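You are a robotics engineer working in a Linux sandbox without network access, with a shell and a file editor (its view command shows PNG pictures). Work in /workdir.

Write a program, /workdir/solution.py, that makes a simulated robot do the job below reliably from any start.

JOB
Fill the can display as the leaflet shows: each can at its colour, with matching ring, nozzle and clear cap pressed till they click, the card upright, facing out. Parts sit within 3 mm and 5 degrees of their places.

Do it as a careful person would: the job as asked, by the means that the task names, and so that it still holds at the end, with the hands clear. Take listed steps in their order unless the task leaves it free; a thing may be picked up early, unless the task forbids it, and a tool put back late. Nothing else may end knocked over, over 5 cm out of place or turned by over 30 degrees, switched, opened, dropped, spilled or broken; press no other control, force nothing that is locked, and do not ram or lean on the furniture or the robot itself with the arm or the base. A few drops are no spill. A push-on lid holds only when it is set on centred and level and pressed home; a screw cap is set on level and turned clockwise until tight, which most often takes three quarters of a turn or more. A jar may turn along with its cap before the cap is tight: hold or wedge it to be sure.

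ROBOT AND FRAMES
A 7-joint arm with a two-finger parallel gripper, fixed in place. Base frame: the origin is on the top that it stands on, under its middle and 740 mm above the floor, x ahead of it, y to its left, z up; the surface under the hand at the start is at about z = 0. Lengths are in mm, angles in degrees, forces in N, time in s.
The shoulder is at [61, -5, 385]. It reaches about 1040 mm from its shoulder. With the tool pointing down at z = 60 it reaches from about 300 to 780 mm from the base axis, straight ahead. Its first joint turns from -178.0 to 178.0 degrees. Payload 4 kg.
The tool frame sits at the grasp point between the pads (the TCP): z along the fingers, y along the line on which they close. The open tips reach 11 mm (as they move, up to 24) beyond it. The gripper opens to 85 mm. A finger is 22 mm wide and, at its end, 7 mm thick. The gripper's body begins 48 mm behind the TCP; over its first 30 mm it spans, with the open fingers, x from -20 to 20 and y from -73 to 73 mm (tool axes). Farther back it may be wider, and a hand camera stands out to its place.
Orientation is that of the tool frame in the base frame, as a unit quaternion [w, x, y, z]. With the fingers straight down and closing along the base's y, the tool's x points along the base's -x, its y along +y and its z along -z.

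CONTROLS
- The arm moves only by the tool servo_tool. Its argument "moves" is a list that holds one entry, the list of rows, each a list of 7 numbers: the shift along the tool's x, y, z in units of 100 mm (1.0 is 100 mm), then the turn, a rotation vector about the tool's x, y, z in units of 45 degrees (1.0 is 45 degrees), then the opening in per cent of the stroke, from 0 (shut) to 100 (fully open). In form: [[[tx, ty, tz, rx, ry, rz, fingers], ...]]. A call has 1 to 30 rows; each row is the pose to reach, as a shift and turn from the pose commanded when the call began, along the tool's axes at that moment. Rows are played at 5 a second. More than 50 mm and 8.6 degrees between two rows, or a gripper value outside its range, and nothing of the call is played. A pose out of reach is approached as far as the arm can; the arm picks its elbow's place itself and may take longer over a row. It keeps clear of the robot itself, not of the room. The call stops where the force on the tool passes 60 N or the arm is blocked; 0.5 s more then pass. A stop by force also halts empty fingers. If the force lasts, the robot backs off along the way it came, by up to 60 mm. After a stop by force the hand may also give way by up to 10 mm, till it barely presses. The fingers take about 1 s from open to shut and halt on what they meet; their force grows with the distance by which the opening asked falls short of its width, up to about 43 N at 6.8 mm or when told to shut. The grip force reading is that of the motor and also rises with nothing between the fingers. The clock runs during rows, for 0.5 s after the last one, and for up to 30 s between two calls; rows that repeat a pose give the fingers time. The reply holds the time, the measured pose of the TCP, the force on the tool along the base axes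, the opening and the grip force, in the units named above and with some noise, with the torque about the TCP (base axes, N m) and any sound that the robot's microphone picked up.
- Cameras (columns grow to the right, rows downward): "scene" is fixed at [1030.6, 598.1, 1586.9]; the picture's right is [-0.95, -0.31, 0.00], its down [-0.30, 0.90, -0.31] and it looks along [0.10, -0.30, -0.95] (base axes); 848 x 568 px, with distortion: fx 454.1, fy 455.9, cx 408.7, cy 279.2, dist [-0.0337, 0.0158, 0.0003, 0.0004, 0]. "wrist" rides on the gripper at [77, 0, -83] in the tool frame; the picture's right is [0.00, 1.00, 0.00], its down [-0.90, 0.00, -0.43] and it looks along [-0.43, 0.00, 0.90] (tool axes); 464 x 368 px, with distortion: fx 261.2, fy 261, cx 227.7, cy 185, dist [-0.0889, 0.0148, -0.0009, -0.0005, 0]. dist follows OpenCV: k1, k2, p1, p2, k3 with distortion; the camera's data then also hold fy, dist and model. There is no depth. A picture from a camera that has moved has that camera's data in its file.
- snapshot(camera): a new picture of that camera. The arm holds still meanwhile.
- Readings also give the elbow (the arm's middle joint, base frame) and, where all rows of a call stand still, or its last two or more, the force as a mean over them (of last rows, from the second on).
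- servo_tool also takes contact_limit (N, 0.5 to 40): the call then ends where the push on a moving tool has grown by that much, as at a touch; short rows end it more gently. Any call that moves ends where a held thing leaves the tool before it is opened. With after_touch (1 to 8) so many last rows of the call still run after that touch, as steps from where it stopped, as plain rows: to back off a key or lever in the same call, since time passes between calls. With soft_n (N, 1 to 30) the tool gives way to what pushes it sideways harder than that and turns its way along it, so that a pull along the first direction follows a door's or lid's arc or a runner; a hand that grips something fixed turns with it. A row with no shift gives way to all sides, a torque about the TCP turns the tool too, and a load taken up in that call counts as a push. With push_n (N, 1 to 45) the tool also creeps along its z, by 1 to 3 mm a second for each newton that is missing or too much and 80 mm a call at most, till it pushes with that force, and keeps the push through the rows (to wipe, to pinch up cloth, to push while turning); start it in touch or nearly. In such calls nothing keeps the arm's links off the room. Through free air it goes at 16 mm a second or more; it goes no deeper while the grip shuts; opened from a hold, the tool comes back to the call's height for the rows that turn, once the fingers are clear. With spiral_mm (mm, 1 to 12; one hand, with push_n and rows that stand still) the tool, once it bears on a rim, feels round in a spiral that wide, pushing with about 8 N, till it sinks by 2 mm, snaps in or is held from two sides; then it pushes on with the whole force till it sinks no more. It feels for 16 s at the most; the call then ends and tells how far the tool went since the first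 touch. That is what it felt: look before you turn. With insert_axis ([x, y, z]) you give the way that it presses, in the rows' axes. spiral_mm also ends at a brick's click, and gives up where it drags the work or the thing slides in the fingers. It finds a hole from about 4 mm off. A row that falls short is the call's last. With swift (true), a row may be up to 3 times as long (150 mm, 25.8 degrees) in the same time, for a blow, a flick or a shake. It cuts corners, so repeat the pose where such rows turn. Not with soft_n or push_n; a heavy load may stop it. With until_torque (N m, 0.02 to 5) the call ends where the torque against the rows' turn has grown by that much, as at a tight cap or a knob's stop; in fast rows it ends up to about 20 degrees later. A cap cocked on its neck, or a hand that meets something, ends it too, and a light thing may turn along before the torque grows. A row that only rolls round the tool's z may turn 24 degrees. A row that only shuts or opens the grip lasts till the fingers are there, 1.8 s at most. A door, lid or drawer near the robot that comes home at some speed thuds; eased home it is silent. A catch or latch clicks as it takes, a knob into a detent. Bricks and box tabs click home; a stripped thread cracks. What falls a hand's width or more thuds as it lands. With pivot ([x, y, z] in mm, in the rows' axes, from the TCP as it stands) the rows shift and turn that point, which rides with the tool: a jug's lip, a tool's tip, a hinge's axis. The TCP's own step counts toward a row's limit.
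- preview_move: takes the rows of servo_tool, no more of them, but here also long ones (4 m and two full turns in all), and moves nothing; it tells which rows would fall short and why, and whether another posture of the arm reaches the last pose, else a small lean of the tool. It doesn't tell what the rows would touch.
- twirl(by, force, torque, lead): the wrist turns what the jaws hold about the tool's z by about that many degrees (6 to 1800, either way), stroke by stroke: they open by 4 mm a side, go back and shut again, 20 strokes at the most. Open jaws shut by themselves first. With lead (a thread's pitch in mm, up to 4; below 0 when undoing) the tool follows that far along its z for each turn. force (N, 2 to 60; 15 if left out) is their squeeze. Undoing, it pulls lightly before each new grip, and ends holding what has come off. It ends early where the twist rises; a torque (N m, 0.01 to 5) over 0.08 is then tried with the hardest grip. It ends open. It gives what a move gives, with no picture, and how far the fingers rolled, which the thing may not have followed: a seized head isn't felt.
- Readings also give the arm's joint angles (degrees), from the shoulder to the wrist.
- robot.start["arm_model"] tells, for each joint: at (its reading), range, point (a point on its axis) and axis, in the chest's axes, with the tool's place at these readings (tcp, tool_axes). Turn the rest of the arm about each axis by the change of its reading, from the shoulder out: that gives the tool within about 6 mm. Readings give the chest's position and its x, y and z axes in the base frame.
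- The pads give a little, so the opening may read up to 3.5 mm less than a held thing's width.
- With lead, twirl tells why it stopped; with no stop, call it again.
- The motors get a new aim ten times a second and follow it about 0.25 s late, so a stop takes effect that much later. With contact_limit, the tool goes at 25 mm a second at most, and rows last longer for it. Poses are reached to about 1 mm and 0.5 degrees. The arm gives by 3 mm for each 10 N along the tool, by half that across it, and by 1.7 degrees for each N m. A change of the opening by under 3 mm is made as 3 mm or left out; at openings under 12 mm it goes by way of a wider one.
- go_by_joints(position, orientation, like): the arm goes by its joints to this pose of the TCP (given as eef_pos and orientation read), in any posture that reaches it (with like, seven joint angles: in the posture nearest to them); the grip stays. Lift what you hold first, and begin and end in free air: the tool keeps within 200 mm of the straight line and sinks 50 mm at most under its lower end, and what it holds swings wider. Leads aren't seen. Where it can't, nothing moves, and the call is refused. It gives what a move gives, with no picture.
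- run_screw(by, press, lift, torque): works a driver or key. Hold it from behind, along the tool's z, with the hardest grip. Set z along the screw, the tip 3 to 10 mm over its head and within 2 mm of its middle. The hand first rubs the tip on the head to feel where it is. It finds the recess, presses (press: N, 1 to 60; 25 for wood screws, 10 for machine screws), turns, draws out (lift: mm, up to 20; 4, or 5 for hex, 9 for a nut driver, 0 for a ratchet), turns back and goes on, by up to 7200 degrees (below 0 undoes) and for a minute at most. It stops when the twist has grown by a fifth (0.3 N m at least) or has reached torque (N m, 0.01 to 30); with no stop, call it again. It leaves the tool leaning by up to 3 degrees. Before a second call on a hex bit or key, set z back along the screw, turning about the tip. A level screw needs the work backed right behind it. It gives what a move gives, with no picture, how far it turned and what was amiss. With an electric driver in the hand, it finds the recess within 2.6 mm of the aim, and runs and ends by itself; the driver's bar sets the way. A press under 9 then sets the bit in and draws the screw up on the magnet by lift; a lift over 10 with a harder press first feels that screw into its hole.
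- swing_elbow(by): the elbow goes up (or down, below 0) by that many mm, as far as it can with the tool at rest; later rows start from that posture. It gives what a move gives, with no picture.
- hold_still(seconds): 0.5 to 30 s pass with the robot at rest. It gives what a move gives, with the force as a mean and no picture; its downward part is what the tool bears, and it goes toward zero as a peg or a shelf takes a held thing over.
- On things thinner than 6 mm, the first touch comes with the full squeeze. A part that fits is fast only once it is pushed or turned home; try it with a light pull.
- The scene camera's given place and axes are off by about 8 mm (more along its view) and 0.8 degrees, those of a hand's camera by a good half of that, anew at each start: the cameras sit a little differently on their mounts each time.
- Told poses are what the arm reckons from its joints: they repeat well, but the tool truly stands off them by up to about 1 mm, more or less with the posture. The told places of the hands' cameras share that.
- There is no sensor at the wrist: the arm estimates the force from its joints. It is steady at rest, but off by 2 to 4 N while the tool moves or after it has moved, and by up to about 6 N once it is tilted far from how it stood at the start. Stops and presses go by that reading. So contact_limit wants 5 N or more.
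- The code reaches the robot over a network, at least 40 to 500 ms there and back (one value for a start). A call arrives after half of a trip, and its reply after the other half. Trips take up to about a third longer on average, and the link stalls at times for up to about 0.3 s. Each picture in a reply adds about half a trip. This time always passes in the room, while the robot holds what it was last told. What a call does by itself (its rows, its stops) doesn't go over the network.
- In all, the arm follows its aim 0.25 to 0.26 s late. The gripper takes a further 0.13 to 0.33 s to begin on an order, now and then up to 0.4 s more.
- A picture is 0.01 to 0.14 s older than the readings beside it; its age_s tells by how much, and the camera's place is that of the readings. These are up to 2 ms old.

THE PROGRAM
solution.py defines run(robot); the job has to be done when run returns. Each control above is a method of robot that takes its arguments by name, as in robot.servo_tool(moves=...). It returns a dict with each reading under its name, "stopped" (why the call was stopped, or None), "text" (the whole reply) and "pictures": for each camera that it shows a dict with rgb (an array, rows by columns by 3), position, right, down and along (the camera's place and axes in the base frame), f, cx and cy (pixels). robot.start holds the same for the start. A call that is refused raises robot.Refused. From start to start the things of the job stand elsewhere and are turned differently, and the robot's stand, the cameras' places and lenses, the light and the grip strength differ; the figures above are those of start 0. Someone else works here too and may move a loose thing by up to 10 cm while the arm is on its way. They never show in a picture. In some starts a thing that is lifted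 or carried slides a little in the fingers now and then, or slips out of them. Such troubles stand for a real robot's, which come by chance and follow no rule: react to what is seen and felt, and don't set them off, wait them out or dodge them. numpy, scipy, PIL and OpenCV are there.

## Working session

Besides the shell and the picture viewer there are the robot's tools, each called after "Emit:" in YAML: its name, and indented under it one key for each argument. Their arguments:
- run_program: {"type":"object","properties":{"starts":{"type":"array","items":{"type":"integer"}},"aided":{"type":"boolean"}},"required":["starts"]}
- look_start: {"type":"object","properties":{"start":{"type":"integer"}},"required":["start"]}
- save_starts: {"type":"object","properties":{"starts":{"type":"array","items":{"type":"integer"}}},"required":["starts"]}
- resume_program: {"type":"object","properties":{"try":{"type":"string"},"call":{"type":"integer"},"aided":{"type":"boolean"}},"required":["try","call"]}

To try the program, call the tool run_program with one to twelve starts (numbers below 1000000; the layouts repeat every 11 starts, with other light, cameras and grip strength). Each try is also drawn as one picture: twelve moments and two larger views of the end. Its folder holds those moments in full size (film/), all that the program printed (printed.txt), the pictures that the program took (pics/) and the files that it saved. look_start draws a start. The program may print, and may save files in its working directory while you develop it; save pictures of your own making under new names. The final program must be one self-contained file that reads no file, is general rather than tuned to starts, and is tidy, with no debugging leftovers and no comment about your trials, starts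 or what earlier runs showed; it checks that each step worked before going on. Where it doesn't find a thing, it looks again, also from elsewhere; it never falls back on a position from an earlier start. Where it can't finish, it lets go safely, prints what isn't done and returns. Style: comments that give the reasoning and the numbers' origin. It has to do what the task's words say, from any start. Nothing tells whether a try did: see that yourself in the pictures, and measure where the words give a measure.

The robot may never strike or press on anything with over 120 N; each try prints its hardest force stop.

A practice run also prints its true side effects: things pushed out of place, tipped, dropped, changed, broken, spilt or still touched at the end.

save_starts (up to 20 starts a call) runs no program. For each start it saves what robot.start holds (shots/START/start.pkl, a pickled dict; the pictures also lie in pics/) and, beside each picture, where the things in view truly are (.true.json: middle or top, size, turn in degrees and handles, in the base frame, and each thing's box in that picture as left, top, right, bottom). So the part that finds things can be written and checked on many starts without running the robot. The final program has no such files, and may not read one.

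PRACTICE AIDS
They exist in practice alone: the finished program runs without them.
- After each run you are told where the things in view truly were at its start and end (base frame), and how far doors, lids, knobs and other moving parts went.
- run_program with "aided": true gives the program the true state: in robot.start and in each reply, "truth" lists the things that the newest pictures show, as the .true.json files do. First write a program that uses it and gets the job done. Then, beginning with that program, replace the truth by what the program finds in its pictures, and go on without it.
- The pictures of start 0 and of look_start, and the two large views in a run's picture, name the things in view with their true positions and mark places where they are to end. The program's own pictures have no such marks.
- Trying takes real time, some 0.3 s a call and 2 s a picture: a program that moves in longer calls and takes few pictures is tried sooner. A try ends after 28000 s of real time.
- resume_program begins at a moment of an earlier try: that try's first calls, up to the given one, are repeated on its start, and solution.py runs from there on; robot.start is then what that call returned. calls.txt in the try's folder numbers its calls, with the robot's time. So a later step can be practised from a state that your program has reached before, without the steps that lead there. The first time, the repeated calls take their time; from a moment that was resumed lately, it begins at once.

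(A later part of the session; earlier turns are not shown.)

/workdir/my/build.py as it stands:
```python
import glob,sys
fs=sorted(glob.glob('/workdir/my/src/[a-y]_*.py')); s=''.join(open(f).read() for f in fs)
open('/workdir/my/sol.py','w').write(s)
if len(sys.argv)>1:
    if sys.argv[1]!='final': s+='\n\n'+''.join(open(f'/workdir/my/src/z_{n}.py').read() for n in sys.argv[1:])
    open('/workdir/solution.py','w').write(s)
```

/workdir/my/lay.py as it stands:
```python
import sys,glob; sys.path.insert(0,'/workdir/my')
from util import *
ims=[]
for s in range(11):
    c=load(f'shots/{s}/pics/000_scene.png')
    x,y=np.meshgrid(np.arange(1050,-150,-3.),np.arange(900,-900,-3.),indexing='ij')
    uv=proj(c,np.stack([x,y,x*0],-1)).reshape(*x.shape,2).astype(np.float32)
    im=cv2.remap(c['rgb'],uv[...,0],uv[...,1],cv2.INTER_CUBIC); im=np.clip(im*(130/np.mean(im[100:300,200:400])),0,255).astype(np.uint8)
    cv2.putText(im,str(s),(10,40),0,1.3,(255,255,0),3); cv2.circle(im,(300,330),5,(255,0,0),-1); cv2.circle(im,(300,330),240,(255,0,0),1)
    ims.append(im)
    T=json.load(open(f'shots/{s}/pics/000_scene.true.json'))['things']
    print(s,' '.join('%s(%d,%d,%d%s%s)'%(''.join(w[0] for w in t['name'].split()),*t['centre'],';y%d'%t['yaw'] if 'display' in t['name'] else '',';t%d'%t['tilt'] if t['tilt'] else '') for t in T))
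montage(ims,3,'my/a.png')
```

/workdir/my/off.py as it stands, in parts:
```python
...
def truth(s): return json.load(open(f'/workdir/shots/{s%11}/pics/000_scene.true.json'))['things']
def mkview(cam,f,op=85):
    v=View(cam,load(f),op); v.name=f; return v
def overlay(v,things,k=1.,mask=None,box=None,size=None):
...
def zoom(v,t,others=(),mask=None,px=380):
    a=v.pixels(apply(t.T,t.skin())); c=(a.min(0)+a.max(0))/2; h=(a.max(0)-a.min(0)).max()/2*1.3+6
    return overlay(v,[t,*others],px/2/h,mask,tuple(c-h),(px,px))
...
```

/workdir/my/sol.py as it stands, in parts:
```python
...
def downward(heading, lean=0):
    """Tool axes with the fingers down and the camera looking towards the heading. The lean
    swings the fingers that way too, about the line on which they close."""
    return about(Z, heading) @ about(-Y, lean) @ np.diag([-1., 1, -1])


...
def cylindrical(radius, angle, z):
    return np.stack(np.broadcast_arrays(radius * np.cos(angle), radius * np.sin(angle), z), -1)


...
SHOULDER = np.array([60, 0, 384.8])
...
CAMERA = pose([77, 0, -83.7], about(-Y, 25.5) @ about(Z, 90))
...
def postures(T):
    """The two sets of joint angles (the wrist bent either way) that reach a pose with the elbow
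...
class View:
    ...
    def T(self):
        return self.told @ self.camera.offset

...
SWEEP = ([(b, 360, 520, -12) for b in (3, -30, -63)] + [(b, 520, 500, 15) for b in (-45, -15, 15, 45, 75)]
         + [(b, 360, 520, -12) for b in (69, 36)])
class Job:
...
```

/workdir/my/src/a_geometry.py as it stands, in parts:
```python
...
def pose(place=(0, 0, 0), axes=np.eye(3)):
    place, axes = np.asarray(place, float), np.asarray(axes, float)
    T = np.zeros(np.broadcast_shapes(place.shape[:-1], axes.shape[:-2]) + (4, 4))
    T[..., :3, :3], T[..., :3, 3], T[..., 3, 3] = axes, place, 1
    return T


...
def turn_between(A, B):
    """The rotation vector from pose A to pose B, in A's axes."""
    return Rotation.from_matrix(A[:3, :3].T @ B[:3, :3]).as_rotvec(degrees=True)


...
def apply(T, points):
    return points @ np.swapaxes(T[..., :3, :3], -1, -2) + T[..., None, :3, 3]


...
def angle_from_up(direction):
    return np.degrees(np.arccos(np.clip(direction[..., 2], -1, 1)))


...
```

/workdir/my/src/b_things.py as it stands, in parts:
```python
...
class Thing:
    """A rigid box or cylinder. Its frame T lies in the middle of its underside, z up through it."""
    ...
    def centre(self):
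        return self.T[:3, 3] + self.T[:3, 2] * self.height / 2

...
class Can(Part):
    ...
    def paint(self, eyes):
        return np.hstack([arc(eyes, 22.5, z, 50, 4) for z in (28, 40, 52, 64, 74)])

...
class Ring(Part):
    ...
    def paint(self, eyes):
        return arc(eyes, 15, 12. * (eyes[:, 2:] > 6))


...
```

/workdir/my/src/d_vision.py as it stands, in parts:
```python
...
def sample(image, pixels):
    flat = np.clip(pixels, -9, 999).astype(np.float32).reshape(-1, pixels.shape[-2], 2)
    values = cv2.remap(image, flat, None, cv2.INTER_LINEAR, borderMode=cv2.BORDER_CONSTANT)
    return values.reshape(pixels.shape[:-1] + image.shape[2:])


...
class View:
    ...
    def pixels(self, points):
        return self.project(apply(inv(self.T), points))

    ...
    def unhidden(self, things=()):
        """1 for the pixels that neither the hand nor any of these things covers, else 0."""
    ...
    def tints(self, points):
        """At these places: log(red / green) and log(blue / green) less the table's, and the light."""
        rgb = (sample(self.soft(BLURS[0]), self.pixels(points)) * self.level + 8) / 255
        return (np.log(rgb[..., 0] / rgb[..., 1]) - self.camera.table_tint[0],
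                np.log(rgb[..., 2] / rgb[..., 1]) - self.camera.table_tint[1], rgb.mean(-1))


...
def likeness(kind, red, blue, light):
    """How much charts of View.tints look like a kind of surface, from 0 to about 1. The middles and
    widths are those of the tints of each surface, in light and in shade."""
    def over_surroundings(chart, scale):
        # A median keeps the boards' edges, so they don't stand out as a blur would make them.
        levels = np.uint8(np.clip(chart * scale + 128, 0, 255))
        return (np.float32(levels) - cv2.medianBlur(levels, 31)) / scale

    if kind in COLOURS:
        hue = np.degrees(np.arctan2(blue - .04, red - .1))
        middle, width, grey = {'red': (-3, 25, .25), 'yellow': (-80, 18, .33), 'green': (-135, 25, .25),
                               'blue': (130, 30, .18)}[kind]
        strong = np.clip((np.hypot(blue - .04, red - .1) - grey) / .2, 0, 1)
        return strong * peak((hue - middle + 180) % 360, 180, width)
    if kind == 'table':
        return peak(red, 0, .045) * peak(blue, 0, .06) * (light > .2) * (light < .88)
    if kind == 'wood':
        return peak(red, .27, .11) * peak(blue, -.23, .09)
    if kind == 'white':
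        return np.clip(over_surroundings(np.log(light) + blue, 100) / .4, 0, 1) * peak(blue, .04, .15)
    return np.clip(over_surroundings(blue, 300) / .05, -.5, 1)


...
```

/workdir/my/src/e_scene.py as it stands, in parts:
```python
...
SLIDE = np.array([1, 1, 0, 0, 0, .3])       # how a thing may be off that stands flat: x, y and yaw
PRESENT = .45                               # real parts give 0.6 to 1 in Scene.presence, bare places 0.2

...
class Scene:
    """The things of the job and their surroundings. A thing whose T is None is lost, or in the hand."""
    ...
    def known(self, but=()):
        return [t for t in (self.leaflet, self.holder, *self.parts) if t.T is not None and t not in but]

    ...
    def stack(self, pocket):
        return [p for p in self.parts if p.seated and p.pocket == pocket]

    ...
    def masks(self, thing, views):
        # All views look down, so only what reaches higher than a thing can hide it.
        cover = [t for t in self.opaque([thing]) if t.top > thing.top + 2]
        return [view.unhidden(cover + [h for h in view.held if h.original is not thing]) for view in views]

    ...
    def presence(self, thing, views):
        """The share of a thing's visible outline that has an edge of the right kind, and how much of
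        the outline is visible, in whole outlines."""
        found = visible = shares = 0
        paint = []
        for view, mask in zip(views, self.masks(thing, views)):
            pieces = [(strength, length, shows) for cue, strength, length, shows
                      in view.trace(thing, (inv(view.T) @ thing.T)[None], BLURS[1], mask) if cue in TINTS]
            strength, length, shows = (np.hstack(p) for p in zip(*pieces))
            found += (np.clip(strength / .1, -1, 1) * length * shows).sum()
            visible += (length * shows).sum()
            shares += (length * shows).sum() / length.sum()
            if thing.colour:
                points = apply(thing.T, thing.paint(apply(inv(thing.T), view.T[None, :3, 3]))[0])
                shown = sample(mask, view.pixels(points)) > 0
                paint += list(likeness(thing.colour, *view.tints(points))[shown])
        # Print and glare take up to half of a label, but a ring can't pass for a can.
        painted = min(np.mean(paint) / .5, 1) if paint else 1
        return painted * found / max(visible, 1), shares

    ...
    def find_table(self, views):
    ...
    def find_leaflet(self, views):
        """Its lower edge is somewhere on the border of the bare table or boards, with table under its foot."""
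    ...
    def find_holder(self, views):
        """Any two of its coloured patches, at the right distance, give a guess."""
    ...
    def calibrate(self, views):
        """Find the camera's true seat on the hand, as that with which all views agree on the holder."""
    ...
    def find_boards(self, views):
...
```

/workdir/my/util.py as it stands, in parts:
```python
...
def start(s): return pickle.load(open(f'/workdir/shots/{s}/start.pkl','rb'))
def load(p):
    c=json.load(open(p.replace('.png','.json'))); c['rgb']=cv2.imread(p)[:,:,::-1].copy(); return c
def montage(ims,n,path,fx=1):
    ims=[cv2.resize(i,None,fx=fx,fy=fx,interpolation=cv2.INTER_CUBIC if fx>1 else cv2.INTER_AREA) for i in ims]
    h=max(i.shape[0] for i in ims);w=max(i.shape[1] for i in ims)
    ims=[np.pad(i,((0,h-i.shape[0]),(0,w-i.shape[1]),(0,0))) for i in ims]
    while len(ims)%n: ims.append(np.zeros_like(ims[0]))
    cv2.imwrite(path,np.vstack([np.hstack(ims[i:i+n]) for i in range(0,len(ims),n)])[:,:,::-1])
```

```bash
cd /workdir; python my/lay.py; cat my/util.py; ls runs/010_start11 runs/010_start11/film | head -40
```

```text
0 cdh(505,114,15;y-30) rpc(406,-227,71) ypc(510,-186,71) gpc(414,-133,71) bpc(551,-112,71) dc(603,-178,41;y83) rcr(538,316,14) sn(605,412,16) co(619,516,28) ycr(366,293,6) sn(528,412,16) co(534,460,28) gcr(653,432,11;t15) sn(500,415,16) co(384,565,20) bcr(464,327,14)
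1 cdh(682,90,15;y124) rpc(806,-217,71) ypc(874,-147,71) gpc(656,-76,22;t90) bpc(787,-94,71) dc(909,-89,41;y135) rcr(506,250,14) sn(526,330,16) co(467,406,28) ycr(415,88,14) sn(471,276,16) co(407,346,28) gcr(571,285,14) sn(417,222,16) co(298,317,20) bcr(455,196,14)
2 cdh(656,69,15;y23) rpc(778,-256,71) ypc(881,-172,71) gpc(743,-153,71) bpc(787,-73,71) dc(898,-73,41;y131) rcr(568,200,6) sn(526,331,16) co(453,411,28) ycr(438,87,11;t15) sn(458,235,16) co(356,372,20) gcr(595,267,14) sn(417,222,16) co(244,238,23;t11) bcr(479,148,14)
3 cdh(517,191,15;y173) rpc(699,-147,71) ypc(775,-70,71) gpc(616,-49,71) bpc(664,2,71) dc(768,36,41;y133) rcr(375,372,14) sn(384,472,16) co(173,462,20) ycr(266,263,14) sn(322,449,16) co(278,470,28) gcr(449,453,14) sn(270,353,16) co(314,530,28) bcr(321,318,14)
4 cdh(557,91,15;y141) rpc(763,-201,71) ypc(820,-102,71) gpc(684,-85,71) bpc(761,-42,71) dc(851,-12,41;y134) rcr(456,267,14) sn(380,405,16) co(322,421,28) ycr(337,193,14) sn(365,342,16) co(351,505,20) gcr(525,340,14) sn(352,280,16) co(204,359,20) bcr(390,237,14)
5 cdh(622,51,15;y-8) rpc(819,-224,71) ypc(889,-304,63) gpc(741,-165,71) bpc(790,-103,71) dc(896,-50,41;y138) rcr(511,221,14) sn(526,331,16) co(432,407,26;t20) ycr(383,117,14) sn(501,296,16) co(296,313,20) gcr(628,283,10;t15) sn(422,197,16) co(363,257,28) bcr(448,151,14)
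6 cdh(362,320,15;y-172) rpc(254,0,71) ypc(356,13,71) gpc(273,140,71) bpc(353,144,71) dc(446,43,41;y82) rcr(401,561,14) sn(455,612,16) co(292,761,20) ycr(215,527,14) sn(378,612,16) co(379,686,28) gcr(502,549,11;t16) sn(301,612,16) co(452,683,28) bcr(301,548,14)
7 cdh(384,344,15;y71) rpc(281,-119,22;t90) ypc(363,-72,63) gpc(267,132,71) bpc(392,132,71) dc(441,49,41;y87) rcr(364,550,14) sn(456,612,16) co(415,759,20) ycr(225,548,14) sn(369,617,16) co(456,693,28) gcr(456,548,14) sn(302,612,16) co(254,676,28) bcr(302,548,14)
8 cdh(655,55,15;y-112) rpc(822,-254,71) ypc(878,-170,71) gpc(719,-143,71) bpc(770,-80,71) dc(867,-50,41;y144) rcr(541,241,14) sn(526,331,16) co(425,437,20) ycr(428,76,10;t15) sn(431,266,16) co(419,328,28) gcr(623,285,11;t15) sn(448,199,16) co(251,249,20) bcr(530,139,6)
9 cdh(592,117,15;y-150) rpc(822,-307,22;t90) ypc(833,-211,63) gpc(677,-131,71) bpc(748,-48,71) dc(838,-18,41;y135) rcr(446,302,14) sn(438,421,16) co(392,471,28) ycr(360,118,6) sn(383,378,16) co(268,392,25;t15) gcr(517,408,10;t14) sn(366,282,16) co(180,344,20) bcr(400,203,12;t22)
10 cdh(461,-103,15;y123) rpc(191,-244,71) ypc(120,-306,63) gpc(260,-205,71) bpc(321,-240,71) dc(354,-351,41;y47) rcr(635,33,14) sn(755,40,16) co(805,142,28) ycr(546,158,14) sn(741,95,16) co(674,223,28) gcr(675,-30,11;t17) sn(649,171,16) co(769,245,20) bcr(600,118,14)
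import numpy as np, cv2, json, pickle
def K(c): return np.array([[c['f'],0,c['cx']],[0,c.get('fy',c['f']),c['cy']],[0,0,1.]])
def Rm(c): return np.array([c['right'],c['down'],c['along']],float).T
def ray(c,uv):
    p=cv2.undistortPoints(np.array(uv,float).reshape(-1,1,2),K(c),np.array(c['dist'],float)).reshape(-1,2)
    return np.c_[p,np.ones(len(p))]@Rm(c).T
def hit(c,uv,z):
    d=ray(c,uv); o=np.array(c['position'],float)
    return o+d*((z-o[2])/d[:,2])[:,None]
def proj(c,P):
    Q=(np.array(P,float).reshape(-1,3)-c['position'])@Rm(c)
    return cv2.projectPoints(Q,np.zeros(3),np.zeros(3),K(c),np.array(c['dist'],float))[0].reshape(-1,2)
def tri(obs):
    A=np.zeros((3,3));b=np.zeros(3)
    for c,uv in obs:
        d=ray(c,[uv])[0];d/=np.linalg.norm(d);M=np.eye(3)-np.outer(d,d);A+=M;b+=M@np.array(c['position'],float)
    return np.linalg.solve(A,b)
def start(s): return pickle.load(open(f'/workdir/shots/{s}/start.pkl','rb'))
def load(p):
    c=json.load(open(p.replace('.png','.json'))); c['rgb']=cv2.imread(p)[:,:,::-1].copy(); return c
def montage(ims,n,path,fx=1):
    ims=[cv2.resize(i,None,fx=fx,fy=fx,interpolation=cv2.INTER_CUBIC if fx>1 else cv2.INTER_AREA) for i in ims]
    h=max(i.shape[0] for i in ims);w=max(i.shape[1] for i in ims)
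    ims=[np.pad(i,((0,h-i.shape[0]),(0,w-i.shape[1]),(0,0))) for i in ims]
    while len(ims)%n: ims.append(np.zeros_like(ims[0]))
    cv2.imwrite(path,np.vstack([np.hstack(ims[i:i+n]) for i in range(0,len(ims),n)])[:,:,::-1])
runs/010_start11:
calls.txt
film
film.png
log.txt
pics
printed.txt
solution.py

runs/010_start11/film:
00_0s.png
01_29s.png
02_48s.png
03_72s.png
04_89s.png
05_115s.png
06_134s.png
07_169s.png
08_199s.png
09_248s.png
10_291s.png
11_345s.png
```

View /workdir/start0/pics/000_scene.png

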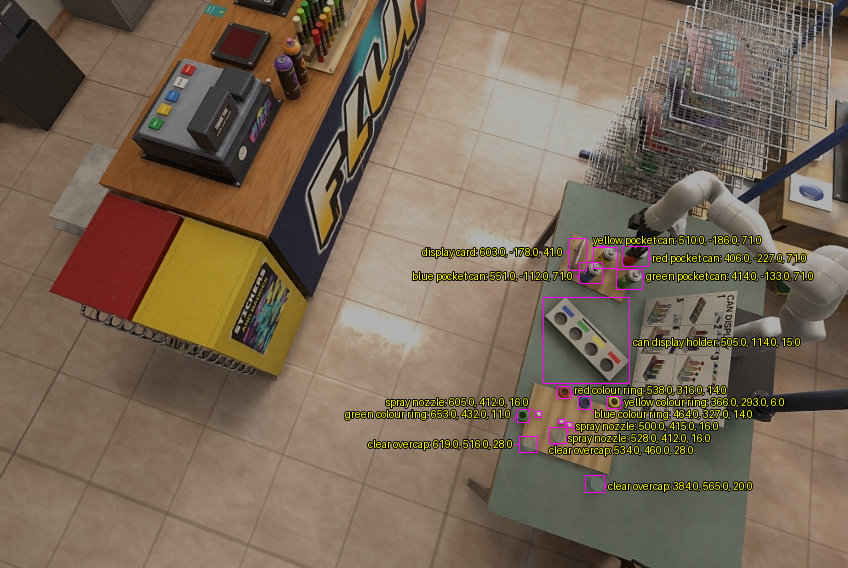

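```bash
cd /workdir/my; cat > t4.py <<'EOF'
from off import *
import pickle
def one(s):
    sc=Scene(); vs=[mkview(sc.camera,f) for f in sorted(glob.glob(f'/workdir/runs/008_start{s}/pics/*wrist.png'))]
    sc.find_table(vs); sc.find_leaflet(vs); sc.find_holder(vs); sc.calibrate(vs); sc.find_boards(vs)
    for v in vs: v.blurred={}
    pickle.dump((sc,vs),open(f'/tmp/sc{s}.pkl','wb'))
if __name__=='__main__':
    from multiprocessing import Pool
    with Pool(2) as P: P.map(one,range(12),1)
EOF
time python t4.py; cat > t5.py <<'EOF'
from off import *
import pickle
ims=[]
for s in range(12):
    sc,vs=pickle.load(open(f'/tmp/sc{s}.pkl','rb'))
    for p,t in zip(sc.parts[:4],truth(s)[1:5]):
        if t['tilt']==0: p.T=pose(np.array(t['centre'])-62.5*Z)
    out=[]
    for p in sc.parts[:4]:
        if p.T is None: continue
        R=[];B=[];L=[]
        for v,m in zip(vs,sc.masks(p,vs)):
            pts=apply(p.T,p.paint(apply(inv(p.T),v.T[None,:3,3]))[0]); sh=sample(m,v.pixels(pts))>0
            r,b,l=v.tints(pts); R+=list(r[sh]);B+=list(b[sh]);L+=list(l[sh])
        R,B,L=map(np.array,(R,B,L))
        out.append('%s r%.2f b%.2f l%.2f like%.2f pr%.2f'%(p.colour[0],np.median(R),np.median(B),np.median(L),likeness(p.colour,R,B,L).mean(),sc.presence(p,vs)[0]))
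    print(s,' | '.join(out))
    p=sc.parts[3]
    vv=sorted(vs,key=lambda v:-sc.presence(p,[v])[1])[:2]
    ims+=[zoom(v,p,px=230) for v in vv]
montage(ims,6,'a.png')
EOF
python t5.py
```

```text
0 r r0.64 b-0.13 l0.43 like0.60 pr0.64 | y r0.28 b-0.76 l0.49 like0.90 pr0.74 | g r-0.09 b-0.40 l0.46 like0.49 pr0.59 | b r0.12 b0.26 l0.50 like0.29 pr0.41
1 r r0.88 b-0.20 l0.32 like0.76 pr0.73 | y r0.29 b-1.05 l0.40 like0.88 pr0.70 | b r-0.12 b0.43 l0.27 like0.68 pr0.65
2 r r0.76 b-0.07 l0.32 like0.76 pr0.78 | y r0.30 b-1.20 l0.38 like0.98 pr0.91 | g r-0.29 b-0.51 l0.29 like0.75 pr0.75 | b r-0.05 b0.49 l0.26 like0.60 pr0.58
3 r r0.81 b-0.12 l0.29 like0.72 pr0.66 | y r0.30 b-0.94 l0.36 like0.85 pr0.57 | g r-0.17 b-0.45 l0.31 like0.63 pr0.64 | b r0.09 b0.27 l0.26 like0.31 pr0.28
4 r r0.75 b-0.10 l0.30 like0.73 pr0.75 | y r0.29 b-0.76 l0.35 like0.72 pr0.45 | g r-0.31 b-0.45 l0.30 like0.79 pr0.80 | b r0.10 b0.32 l0.27 like0.28 pr0.31
5 r r0.89 b-0.18 l0.30 like0.80 pr0.81 | y r0.27 b-0.94 l0.40 like0.98 pr0.86 | g r-0.32 b-0.46 l0.31 like0.79 pr0.80 | b r0.08 b0.27 l0.34 like0.27 pr0.34
6 r r0.71 b-0.15 l0.43 like0.70 pr0.73 | y r0.27 b-0.76 l0.57 like0.92 pr0.75 | g r-0.13 b-0.32 l0.38 like0.54 pr0.63 | b r0.01 b0.31 l0.47 like0.42 pr0.50
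7 y r0.19 b-0.60 l0.44 like0.67 pr0.71 | g r-0.14 b-0.35 l0.37 like0.62 pr0.68 | b r0.01 b0.34 l0.45 like0.45 pr0.63
8 r r0.82 b-0.07 l0.32 like0.81 pr0.86 | y r0.31 b-1.12 l0.37 like1.00 pr0.89 | g r-0.36 b-0.48 l0.29 like0.85 pr0.76 | b r-0.01 b0.44 l0.27 like0.56 pr0.60
9 y r0.27 b-1.09 l0.45 like0.97 pr0.86 | g r-0.29 b-0.48 l0.40 like0.74 pr0.76 | b r0.10 b0.36 l0.36 like0.32 pr0.39
10 r r0.59 b-0.12 l0.37 like0.61 pr0.68 | y r0.32 b-0.68 l0.46 like0.88 pr0.68 | g r-0.05 b-0.42 l0.35 like0.45 pr0.48 | b r0.10 b0.30 l0.36 like0.32 pr0.37
11 r r0.60 b-0.11 l0.44 like0.59 pr0.60 | y r0.28 b-0.73 l0.47 like0.89 pr0.74 | g r-0.14 b-0.43 l0.41 like0.57 pr0.63 | b r0.06 b0.31 l0.41 like0.39 pr0.59
real	0m36.740s
user	1m4.893s
sys	0m3.825s
```

View /workdir/my/a.png

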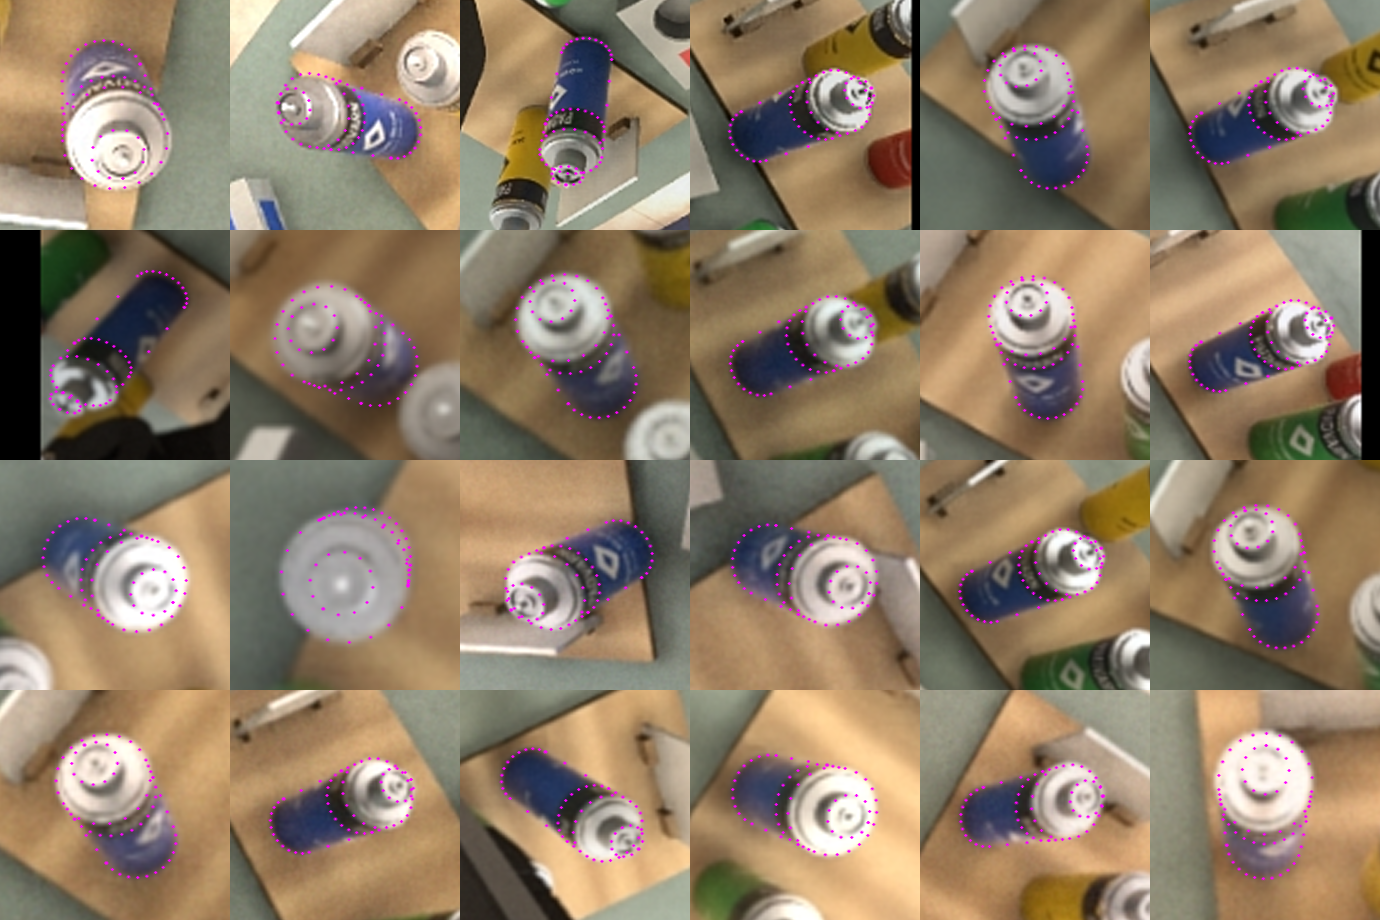

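```bash
cd /workdir/my; python - <<'EOF'
import re
p='src/d_vision.py'; s=open(p).read()
s=s.replace("""'green': (-135, 25, .25),
                               'blue': (130, 30, .18)}[kind]""","""'green': (-130, 25, .22),
                               'blue': (120, 35, .13)}[kind]""")
open(p,'w').write(s)
p='src/e_scene.py'; s=open(p).read()
s=s.replace("""        # Print and glare take up to half of a label, but a ring can't pass for a can.
        painted = min(np.mean(paint) / .5, 1) if paint else 1""","""        # Print and glare take up much of a label, but a ring can't pass for a can.
        painted = min(np.mean(paint) / .4, 1) if paint else 1""")
open(p,'w').write(s)
EOF
python t5.py; cat > t2.py <<'EOF'
from off import *
import pickle
ims=[]
for s in (8,6,10):
    sc,vs=pickle.load(open(f'/tmp/sc{s}.pkl','rb'))
    print(sc.leaflet.T[:2,3],sc.presence(sc.leaflet,vs))
    vv=sorted(vs,key=lambda v:-sc.presence(sc.leaflet,[v])[1])[:4]
    ims+=[overlay(v,[sc.leaflet],.8,v.unhidden()) for v in vv]
montage(ims,4,'a.png')
EOF
python t2.py
```

```text
0 r r0.64 b-0.13 l0.43 like0.60 pr0.64 | y r0.28 b-0.76 l0.49 like0.90 pr0.74 | g r-0.09 b-0.40 l0.46 like0.54 pr0.60 | b r0.12 b0.26 l0.50 like0.41 pr0.71
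1 r r0.88 b-0.20 l0.32 like0.76 pr0.73 | y r0.29 b-1.05 l0.40 like0.88 pr0.70 | b r-0.12 b0.43 l0.27 like0.80 pr0.65
2 r r0.76 b-0.07 l0.32 like0.76 pr0.78 | y r0.30 b-1.20 l0.38 like0.98 pr0.91 | g r-0.29 b-0.51 l0.29 like0.79 pr0.75 | b r-0.05 b0.49 l0.26 like0.70 pr0.58
3 r r0.81 b-0.12 l0.29 like0.72 pr0.66 | y r0.30 b-0.94 l0.36 like0.85 pr0.57 | g r-0.17 b-0.45 l0.31 like0.69 pr0.64 | b r0.09 b0.27 l0.26 like0.43 pr0.46
4 r r0.75 b-0.10 l0.30 like0.73 pr0.75 | y r0.29 b-0.76 l0.35 like0.72 pr0.45 | g r-0.31 b-0.45 l0.30 like0.81 pr0.80 | b r0.10 b0.32 l0.27 like0.47 pr0.55
5 r r0.89 b-0.18 l0.30 like0.80 pr0.81 | y r0.27 b-0.94 l0.40 like0.98 pr0.86 | g r-0.32 b-0.46 l0.31 like0.81 pr0.80 | b r0.08 b0.27 l0.34 like0.42 pr0.62
6 r r0.71 b-0.15 l0.43 like0.70 pr0.73 | y r0.27 b-0.76 l0.57 like0.92 pr0.75 | g r-0.13 b-0.32 l0.38 like0.60 pr0.63 | b r0.01 b0.31 l0.47 like0.54 pr0.59
7 y r0.19 b-0.60 l0.44 like0.67 pr0.71 | g r-0.14 b-0.35 l0.37 like0.67 pr0.68 | b r0.01 b0.34 l0.45 like0.61 pr0.70
8 r r0.82 b-0.07 l0.32 like0.81 pr0.86 | y r0.31 b-1.12 l0.37 like1.00 pr0.89 | g r-0.36 b-0.48 l0.29 like0.86 pr0.76 | b r-0.01 b0.44 l0.27 like0.68 pr0.60
9 y r0.27 b-1.09 l0.45 like0.97 pr0.86 | g r-0.29 b-0.48 l0.40 like0.77 pr0.76 | b r0.10 b0.36 l0.36 like0.50 pr0.62
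10 r r0.59 b-0.12 l0.37 like0.61 pr0.68 | y r0.32 b-0.68 l0.46 like0.88 pr0.68 | g r-0.05 b-0.42 l0.35 like0.54 pr0.54 | b r0.10 b0.30 l0.36 like0.47 pr0.58
11 r r0.60 b-0.11 l0.44 like0.59 pr0.60 | y r0.28 b-0.73 l0.47 like0.89 pr0.74 | g r-0.14 b-0.43 l0.41 like0.62 pr0.63 | b r0.06 b0.31 l0.41 like0.50 pr0.76
[511.8 -85.8] (np.float32(0.36845496), np.float32(3.8324647))
[189.7 388.6] (np.float32(0.48206502), np.float32(1.6896061))
[376.  103.8] (np.float32(0.61047995), np.float32(3.8444846))
```

View /workdir/my/a.png

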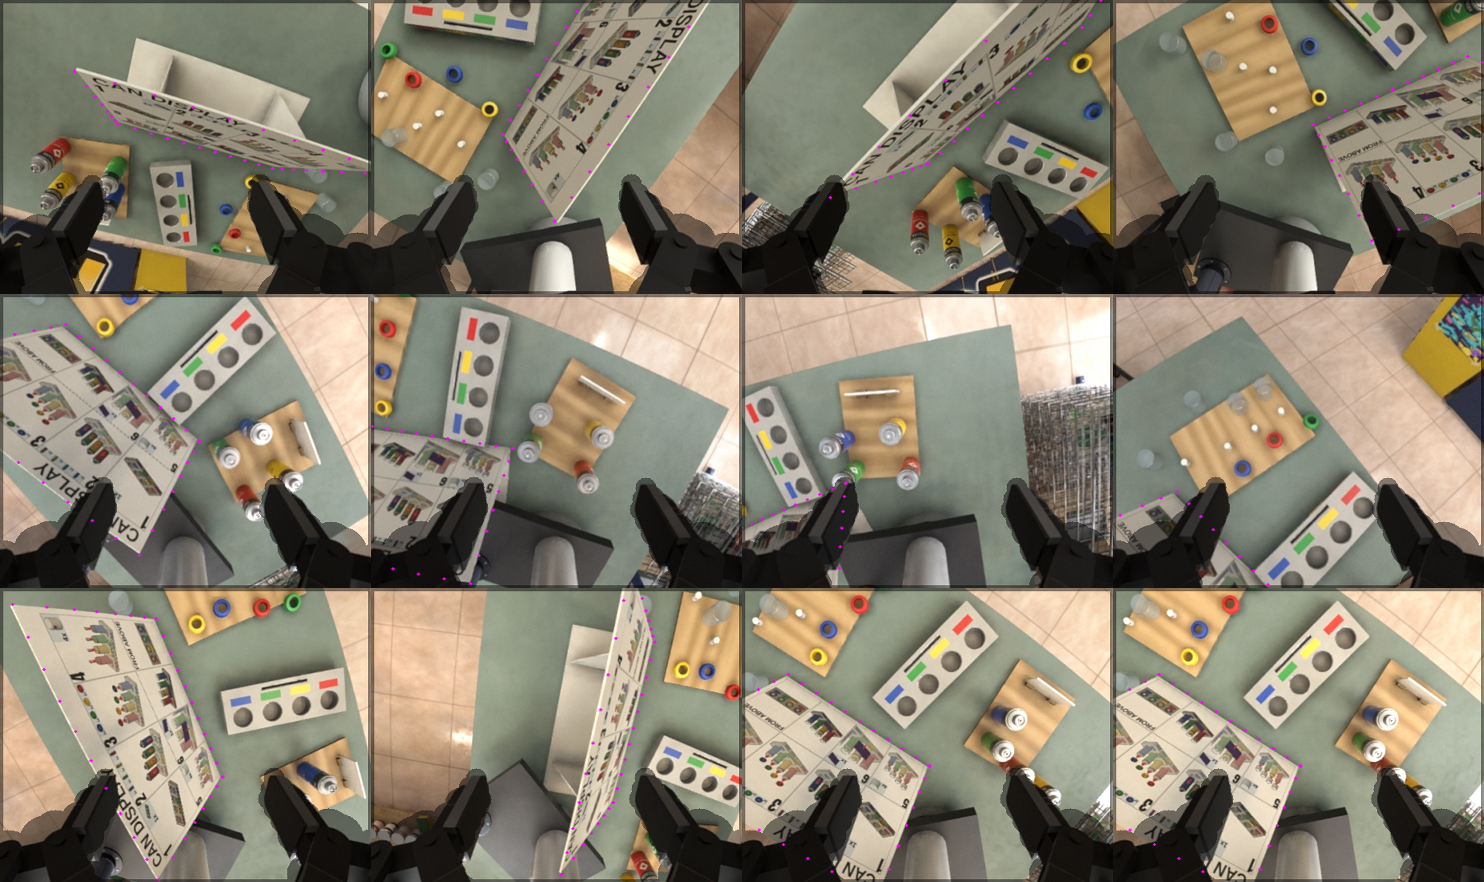

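```bash
cd /workdir/my; cat > src/z_debug.py <<'EOF'
# ===== development only =====
import os, pickle, time, traceback
np.set_printoptions(suppress=True, precision=1, linewidth=200)
cv2.setNumThreads(1)
class _D: calls=0; t=0; depth=0; truth=None; states={}; job=None; f=None; pic=0; cands=[]
def log(*a):
    if _D.f is None: _D.f=open('log.txt','a')
    print('%4d %6.1f c%4.0f '%(_D.calls,_D.t,time.process_time())+' '*_D.depth, *a, file=_D.f, flush=True)
class _Robot:
    def __init__(s, r): s._r=r; s.start=r.start; s.Refused=r.Refused
    def __getattr__(s, n):
        def call(**k):
            try: r=getattr(s._r,n)(**k)
            except s.Refused as e:
                _D.calls+=1; log('REFUSED',n,e); raise
            _D.calls+=1; _D.t=r.get('time',_D.t)
            if r.get('truth') is not None and n=='snapshot': _D.truth=r['truth']
            if n=='snapshot': _D.pic=_D.calls; log('pic',_D.calls)
            else:
                log('.',n[:5],len(k['moves'][0]) if 'moves' in k else '', 'T' if 'contact_limit' in k else '',np.array(r['eef_pos']),'F',np.array(r.get('mean force',r['force'])),'op',r['opening'],'g',r['gripper_force'],
                    'q',np.round(r['joint angles']).astype(int) if n[0]=='g' else '', r['stopped'] or '', r.get('heard') or '')
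            return r
        return call
def _name(n):
    for a,b in ((' pocket',''),(' colour',''),('spray ',''),('clear over',''),('can display ',''),('display ','')): n=n.replace(a,b)
    return n
def _true(p,T=None):
    if _D.truth is None: return ''
    T=p.T if T is None else T
    if T is None: return 'lost'
    tr=_D.truth; 
    if isinstance(tr,dict): tr=tr.get('things') or [t for v in tr.values() for t in (v['things'] if isinstance(v,dict) else v)]
    c=[t for t in tr if _name(t['name'])==p.name]
    if not c: return 'nt'
    ce=T[:3,3]+T[:3,2]*p.height/2
    t=min(c,key=lambda t:norm(ce-t['centre']))
    dy='' if p.round else ' dyaw%.1f'%((np.degrees(np.arctan2(T[1,0],T[0,0]))-t['yaw']+180)%360-180)
    return 'ERR %s tilt %.0f/%.0f%s'%(ce-t['centre'],angle_from_up(T[:3,2]),t.get('tilt',0),dy)
def _desc(p,T=None):
    T=p.T if T is None else T
    if T is None: return p.name+' None'
    return '%s %s t%.0f y%.0f %s'%(p.name,T[:3,3]+T[:3,2]*p.height/2,angle_from_up(T[:3,2]),np.degrees(np.arctan2(T[1,0],T[0,0])),_true(p,T))
def _wrap(cls,name,after=None,enter=True):
    if not hasattr(cls,name): return
    f=getattr(cls,name)
    def g(self,*a,**k):
        if enter: log('>',name,*[x.name if isinstance(x,Thing) else x for x in a if isinstance(x,(Thing,str,int,float))]); _D.depth+=1
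        try: r=f(self,*a,**k)
        except Trouble as e:
            if not hasattr(e,'told'): e.told=1; log('!! TROUBLE',e)
            raise
        finally: _D.depth-=enter
        if after: after(self,r,*a)
        return r
    setattr(cls,name,g)
def _snap(sc):
    return dict(offset=sc.camera.offset,tint=sc.camera.table_tint.copy(),table=sc.table,boards=[(b.T,tuple(b.size)) for b in sc.boards],
                things=[{k:copy.deepcopy(v) for k,v in vars(t).items() if k!='original'} for t in (sc.leaflet,sc.holder,*sc.parts)])
def _restore(sc,s):
    sc.camera.offset,sc.camera.table_tint,sc.table=s['offset'],s['tint'],s['table']; sc.boards=[Thing('board',T,z) for T,z in s['boards']]
    for t,d in zip((sc.leaflet,sc.holder,*sc.parts),s['things']): vars(t).update(d)
def _fit(sc,r,things,views,*a):
    s=_snap(sc)
    for v in views[-3:]: _D.states[v.n]=dict(s,opening=v.opening,subject=things[0].name,held=[(h.name,h.T) for h in v.held])
def _look(arm,v): v.n=_D.pic; _D.states[v.n]=dict(_snap(arm.scene),opening=v.opening,subject=None,held=[(h.name,h.T) for h in v.held])
def _dump(): pickle.dump(_D.states,open('states.pkl','wb'))
def _lean(T): return 'lean%.0f head%.0f'%(angle_from_up(-T[:3,2]),np.degrees(np.arctan2(T[1,1],T[0,1]))-90)
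_wrap(Scene,'fit',_fit,False); _wrap(Arm,'look',_look,False)
_wrap(Scene,'calibrate',lambda s,r,*a:log('offset',s.camera.offset[:3,3],turn_between(np.eye(4),s.camera.offset),_desc(s.holder)),False)
_wrap(Scene,'find',lambda s,r,p,*a:log('find',[_desc(q) for q in s.parts if q.name==p.name and not q.seated]),False)
_wrap(Scene,'locate',None,False)
Scene.report_candidate=lambda s,p,pl,score,pr,vi: pr>.3 and log('   cand',p.name,p.centre.round(),'t%.0f s%.0f p%.2f v%.1f'%(angle_from_up(p.T[:3,2]),score,pr,vi))
for n in 'survey sweep search search_holder find_again pick deliver set_down regrip_card insert leave press_home finish let_go'.split(): _wrap(Job,n)
_wrap(Job,'inspect',lambda j,r,p:log('=',_desc(p),'pres',[round(float(j.scene.presence(p,[v])[0]),2) for v in r]))
_wrap(Job,'check_place',lambda j,r,p,*a:log('place',_desc(p),'pres %.2f %.2f'%j.scene.presence(p,[r])),False)
_wrap(Job,'check_grip',lambda j,r,v:log('grip',j.arm.grip[:3,3],'pitch %.1f'%np.degrees(np.arctan2(j.arm.grip[0,2],j.arm.grip[2,2])),_desc(j.arm.load,v.tool@j.arm.grip)),False)
_wrap(Job,'check_display',lambda j,r,v,pk:log('display',r,_desc(j.scene.holder),'pres %.2f %.2f'%j.scene.presence(j.scene.holder,v[-1:]),[_desc(p) for p in j.scene.stack(pk)[:1]]),False)
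_wrap(Planner,'take',lambda s,r,p,*a:log('take',r[0][:3,3],_lean(r[0]),'q',r[1].round()),False)
_wrap(Arm,'take',lambda s,r,p:log('took',s.grip[:3,3],'pitch %.1f'%np.degrees(np.arctan2(s.grip[0,2],s.grip[2,2]))),False)
_wrap(Arm,'press',lambda s,r,*a:log('pressed',r),False)
_fp=Job.fit_part
def _fit_part(j,p):
    if p.seated: return
    pickle.dump(dict(_snap(j.scene),asked=j.arm.asked),open('ck_%d.pkl'%_D.calls,'wb')); _dump()
    log('#### PART',p.name,p.pocket); _fp(j,p)
Job.fit_part=_fit_part
_run=run
def run(robot):
    r=_Robot(robot); _D.t=robot.start['time']
    if robot.start['time']>1:
        path=open('/workdir/my/resume.txt').read().strip(); _D.calls=int(path.split('_')[-1][:-4])
        def survey(j):
            s=pickle.load(open(path,'rb')); _restore(j.scene,s); j.arm.asked=s['asked']; j.arm.unknown_below=0
        Job.survey=survey
    try: _run(r)
    except Exception:
        log(traceback.format_exc()); print(traceback.format_exc()[-600:])
    finally: _dump(); log('END')
EOF
cat > ov.py <<'EOF'
# python my/ov.py RUN n1,n2,... [cols] [z]   overlays of a run's pictures with the scene as fitted
from off import *
import pickle
def restore(s):
    sc=Scene(); sc.camera.offset,sc.camera.table_tint,sc.table=s['offset'],s['tint'],s['table']; sc.boards=[Thing('board',T,z) for T,z in s['boards']]
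    for t,d in zip((sc.leaflet,sc.holder,*sc.parts),s['things']): vars(t).update(d)
    return sc
def rundir(r): return glob.glob(f'/workdir/runs/{r}*')[0] if not os.path.isdir(f'/workdir/runs/{r}') else f'/workdir/runs/{r}'
def getview(d,n,sc,st):
    v=mkview(sc.camera,f'{d}/pics/{n:03d}_wrist.png',st['opening']); v.n=n
    for name,T in st['held']:
        o=next((p for p in sc.parts if p.name==name and p.T is None),None) or min((p for p in sc.parts if p.name==name),key=lambda p:norm(p.T-T))
        h=copy.copy(o); h.T=T; h.original=o; v.held.append(h)
    return v
if __name__=='__main__':
    d=rundir(sys.argv[1]); S=pickle.load(open(d+'/states.pkl','rb')); ims=[]
    a=sys.argv[2]
    ns=[n for n in S if int(a.split('-')[0])<=n<=int(a.split('-')[1])] if '-' in a else map(int,a.split(','))
    cols=int(sys.argv[3]) if len(sys.argv)>3 else 3
    for n in ns:
        st=S[n]; sc=restore(st); v=getview(d,n,sc,st)
        sub=[t for t in sc.known() if t.name==st['subject']]
        if len(sys.argv)>4 and sub:
            t=min(sub,key=lambda t:norm(t.centre-v.tool[:3,3])); im=zoom(v,t,px=1400//cols)
        else: im=overlay(v,sc.known()+v.held,min(1400/cols/464,2))
        cv2.putText(im,str(n),(5,20),0,.7,(255,255,0),2); ims.append(im)
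    montage(ims,cols,'/workdir/my/a.png')
EOF
sed -i 's/^PRESENT = .45 /PRESENT = .40 /' src/e_scene.py; cd ..; python my/build.py debug; python -c "import solution"; head -5 runs/010_start11/calls.txt; ls runs/010_start11/pics | head
```

```text
1 1.3 s servo_tool
2 11.8 s go_by_joints
3 17.1 s go_by_joints
4 18.8 s servo_tool
5 20.1 s servo_tool
000_scene.json
000_scene.png
000_wrist.json
000_wrist.png
022_wrist.json
022_wrist.png
026_wrist.json
026_wrist.png
034_wrist.json
034_wrist.png
```

```bash
cd /workdir; python - <<'EOF'
p='my/src/z_debug.py'; s=open(p).read()
s=s.replace("""            if not hasattr(e,'told'): e.told=1; log('!! TROUBLE',e)
""","""            if not hasattr(e,'told'):
                e.told=1; log('!! TROUBLE',e); _D.troubles+=1
                if _D.troubles>=_MAXT: raise RuntimeError('too many troubles')
""").replace("class _D: calls=0;","_MAXT=3\nclass _D: troubles=0; calls=0;")
open(p,'w').write(s)
EOF
python my/build.py debug
```

```text
(no output)
```

Emit:
run_program:
  starts: [0]
  aided: true

```text
start 0: the program ran to its end; ended at 3 s after 2 calls; force stops 0; side effects: none; picture: runs/011_start0/film.png
truly, at the start (base frame, mm): can display holder middle [505.0, 114.0, 15.0], turned -30.0 degrees; red pocket can middle [406.0, -227.0, 71.0], turned 144.0 degrees; yellow pocket can middle [510.0, -186.0, 71.0], turned -177.0 degrees; green pocket can middle [414.0, -133.0, 71.0], turned -153.0 degrees; blue pocket can middle [551.0, -112.0, 71.0], turned -168.0 degrees; display card middle [603.0, -178.0, 41.0], turned 83.0 degrees; red colour ring middle [538.0, 316.0, 14.0], turned 101.0 degrees; spray nozzle middle [605.0, 412.0, 16.0], turned 90.0 degrees; clear overcap middle [619.0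, 516.0, 28.0], turned 80.0 degrees; yellow colour ring middle [366.0, 293.0, 6.0], turned 81.0 degrees; spray nozzle middle [528.0, 412.0, 16.0], turned 90.0 degrees; clear overcap middle [534.0, 460.0, 28.0], turned 177.0 degrees; green colour ring middle [653.0, 432.0, 11.0], turned -86.0 degrees; spray nozzle middle [500.0, 415.0, 16.0], turned 170.0 degrees; clear overcap middle [384.0, 565.0, 20.0], turned 106.0 degrees; blue colour ring middle [464.0, 327.0, 14.0], turned 139.0 degrees
truly, at the end (base frame, mm): can display holder middle [505.0, 114.0, 15.0], turned -30.0 degrees; red pocket can middle [406.0, -227.0, 71.0], turned 144.0 degrees; yellow pocket can middle [510.0, -186.0, 71.0], turned -177.0 degrees; green pocket can middle [414.0, -133.0, 71.0], turned -153.0 degrees; blue pocket can middle [551.0, -112.0, 71.0], turned -168.0 degrees; display card middle [603.0, -178.0, 41.0], turned 83.0 degrees; red colour ring middle [538.0, 316.0, 14.0], turned 101.0 degrees; spray nozzle middle [605.0, 412.0, 16.0], turned 90.0 degrees; clear overcap middle [619.0, 516.0, 28.0], turned 80.0 degrees; yellow colour ring middle [366.0, 293.0, 6.0], turned 81.0 degrees; spray nozzle middle [528.0, 412.0, 16.0], turned 90.0 degrees; clear overcap middle [534.0, 460.0, 28.0], turned 177.0 degrees; green colour ring middle [653.0, 432.0, 11.0], turned -86.0 degrees; spray nozzle middle [500.0, 415.0, 16.0], turned 170.0 degrees; clear overcap middle [384.0, 565.0, 20.0], turned 106.0 degrees; blue colour ring middle [464.0, 327.0, 14.0], turned 139.0 degrees
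, axes))[0])
    ~~~~~~~~~~~~~~~^^^^^^^^^^^^^^^^^^^^^^^^^^^^^^^^^^^^^^^^^^^^^^^^^^^^
  File "solution.py", line 983, in travel
    chain = self.route(goal)
  File "solution.py", line 970, in route
    worst = max(lack(a, b) for a, b in zip(chain, chain[1:]))
  File "solution.py", line 970, in <genexpr>
    worst = max(lack(a, b) for a, b in zip(chain, chain[1:]))
                ~~~~^^^^^^
  File "solution.py", line 958, in lack
    path = np.linspace(a, b, int(abs(b - a).max() / 2.5) + 2)
                             ~~~^^^^^^^^^^^^^^^^^^^^^^^^
ValueError: cannot convert float NaN to integer
```

```bash
cd /workdir/my; cat > t6.py <<'EOF'
from off import *
import sol
for bearing, out, height, pitch in SWEEP:
    eye = SHOULDER * X + cylindrical(out, np.radians(bearing), height)
    axes = downward(bearing + 180, -pitch - 25.5)
    T=pose(eye - axes @ CAMERA[:3, 3], axes)
    lo,hi=sol.JOINT_LOW,sol.JOINT_HIGH
    sol.JOINT_LOW,sol.JOINT_HIGH=np.full(7,-999),np.full(7,999)
    print(bearing,out,T[:3,3],postures(T)[0]); sol.JOINT_LOW,sol.JOINT_HIGH=lo,hi
EOF
python t6.py; cat ../runs/008_start0/solution.py | sed -n '/^def run/,$p'; cat ../runs/008_start0/log.txt | head -20
```

```text
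3 360 [364.2  15.9 420.6] [  3.   -9.9   0.  114.2   0.   62.2  -0. ]
-30 360 [ 323.8 -152.3  420.6] [-30.   -9.9   0.  114.2   0.   62.2   0. ]
-63 360 [ 198.3 -271.5  420.6] [-63.   -9.9   0.  114.2   0.   62.2   0. ]
-45 520 [ 424.7 -364.7  386.3] [-45.    7.8   0.  117.1   0.   14.6  -0. ]
-15 520 [ 558.2 -133.5  386.3] [-15.    7.8   0.  117.1   0.   14.6  -0. ]
15 520 [558.2 133.5 386.3] [ 15.    7.8   0.  117.1   0.   14.6   0. ]
45 520 [424.7 364.7 386.3] [ 45.    7.8   0.  117.1   0.   14.6  -0. ]
75 520 [193.5 498.2 386.3] [ 75.    7.8   0.  117.1   0.   14.6   0. ]
69 360 [169.2 284.4 420.6] [ 69.   -9.9   0.  114.2   0.   62.2  -0. ]
36 360 [306.5 179.1 420.6] [ 36.   -9.9   0.  114.2   0.   62.2   0. ]
def run(robot):
    import builtins,pickle
    global print
    f=open('log.txt','w'); print=lambda *a,**k: builtins.print(*a,file=f,flush=True)
    a=Arm(robot); t=time.time()
    a.move(a.p*[1,1,0]+[0,0,400])
    b0=np.degrees(np.arctan2(a.p[1],a.p[0]))
    bs=[-45,-12,21,54]
    if b0>5: bs=bs[::-1]
    def view(b,r,h,pitch):
        R=down(b+180,-pitch-25.5); c=np.array([60+r*np.cos(np.radians(b)),r*np.sin(np.radians(b)),h])
        return c-R@[77,0,-83],R
    a.goto(a.p,down(b0+(-90 if a.last['joint angles'][6]>0 else 90)))
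    for b in bs: a.goto(*view(b,360,520,-12)); a.snap()
    for b in bs[::-1]: a.goto(*view(b,520,500,15)); a.snap()
    builtins.print('real',time.time()-t)
move [ 525.  -141.2  400. ] err [-0.6 -0.2  0.5] 0.16 F [0.3, -1.2, 0.3] None t 1.2
goto [ 524.4 -141.4  400.5] err [0.2 0.1 0.5] 0.16 F [-0.2, -1.5, -0.5] None t 4.9 [-16.93  24.76   0.    75.67   0.    79.57 -88.16] [-16.3, 24.8, 1.6, 75.5, -0.9, 79.8, -87.3]
goto [ 275.32 -215.32  421.32] err [ 0.18 -0.18  0.18] 0.22 F [1.9, -0.5, 1.0] None t 10.2 [-45.    -9.93   0.   114.11   0.    62.32  -0.  ] [-41.0, -9.9, 3.3, 114.0, 1.0, 62.5, -1.1]
goto [357.85 -63.31 421.32] err [-0.35  0.01 -0.22] 0.38 F [-0.2, -2.4, -0.1] None t 12.9 [-12.    -9.93   0.   114.11   0.    62.32   0.  ] [-12.3, -10.0, -0.2, 114.2, 0.3, 62.2, 0.1]
goto [344.28 109.12 421.32] err [ 0.32  0.28 -0.12] 0.15 F [0.5, -2.8, 0.4] None t 15.7 [ 21.    -9.93   0.   114.11   0.    62.32   0.  ] [21.0, -9.8, 0.2, 114.0, 0.0, 62.4, 0.4]
goto [238.98 246.35 421.32] err [-0.58  0.35 -0.22] 0.30 F [0.8, -1.1, -0.2] None t 18.3 [ 54.    -9.93   0.   114.11   0.    62.32   0.  ] [51.8, -9.8, -1.9, 114.0, -0.2, 62.4, 0.5]
goto [362.92 416.93 386.88] err [-0.12  0.17  0.22] 0.33 F [0.6, -3.3, 0.7] None t 22.0 [ 54.     7.69   0.   117.15   0.    14.66  -0.  ] [51.3, 7.8, -2.8, 116.7, 1.2, 15.2, -1.0]
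goto [541.12 184.69 386.88] err [ 0.28  0.01 -0.28] 0.39 F [-0.2, -0.4, -1.0] None t 24.7 [ 21.     7.69   0.   117.15   0.    14.66   0.  ] [21.7, 7.7, 1.4, 117.4, -3.1, 14.2, 3.3]
goto [ 564.09 -107.15  386.88] err [ 0.11 -0.65  0.22] 0.26 F [1.2, 1.1, 0.9] None t 27.5 [-12.     7.69   0.   117.15   0.    14.66   0.  ] [-9.8, 7.6, 2.9, 117.3, -3.1, 14.6, 3.0]
goto [ 424.41 -364.41  386.88] err [0.49 0.11 0.02] 0.19 F [1.6, 1.9, -0.3] None t 30.2 [-45.     7.69   0.   117.15   0.    14.66  -0.  ] [-43.1, 7.6, 2.5, 117.3, -3.3, 14.5, 3.5]
```

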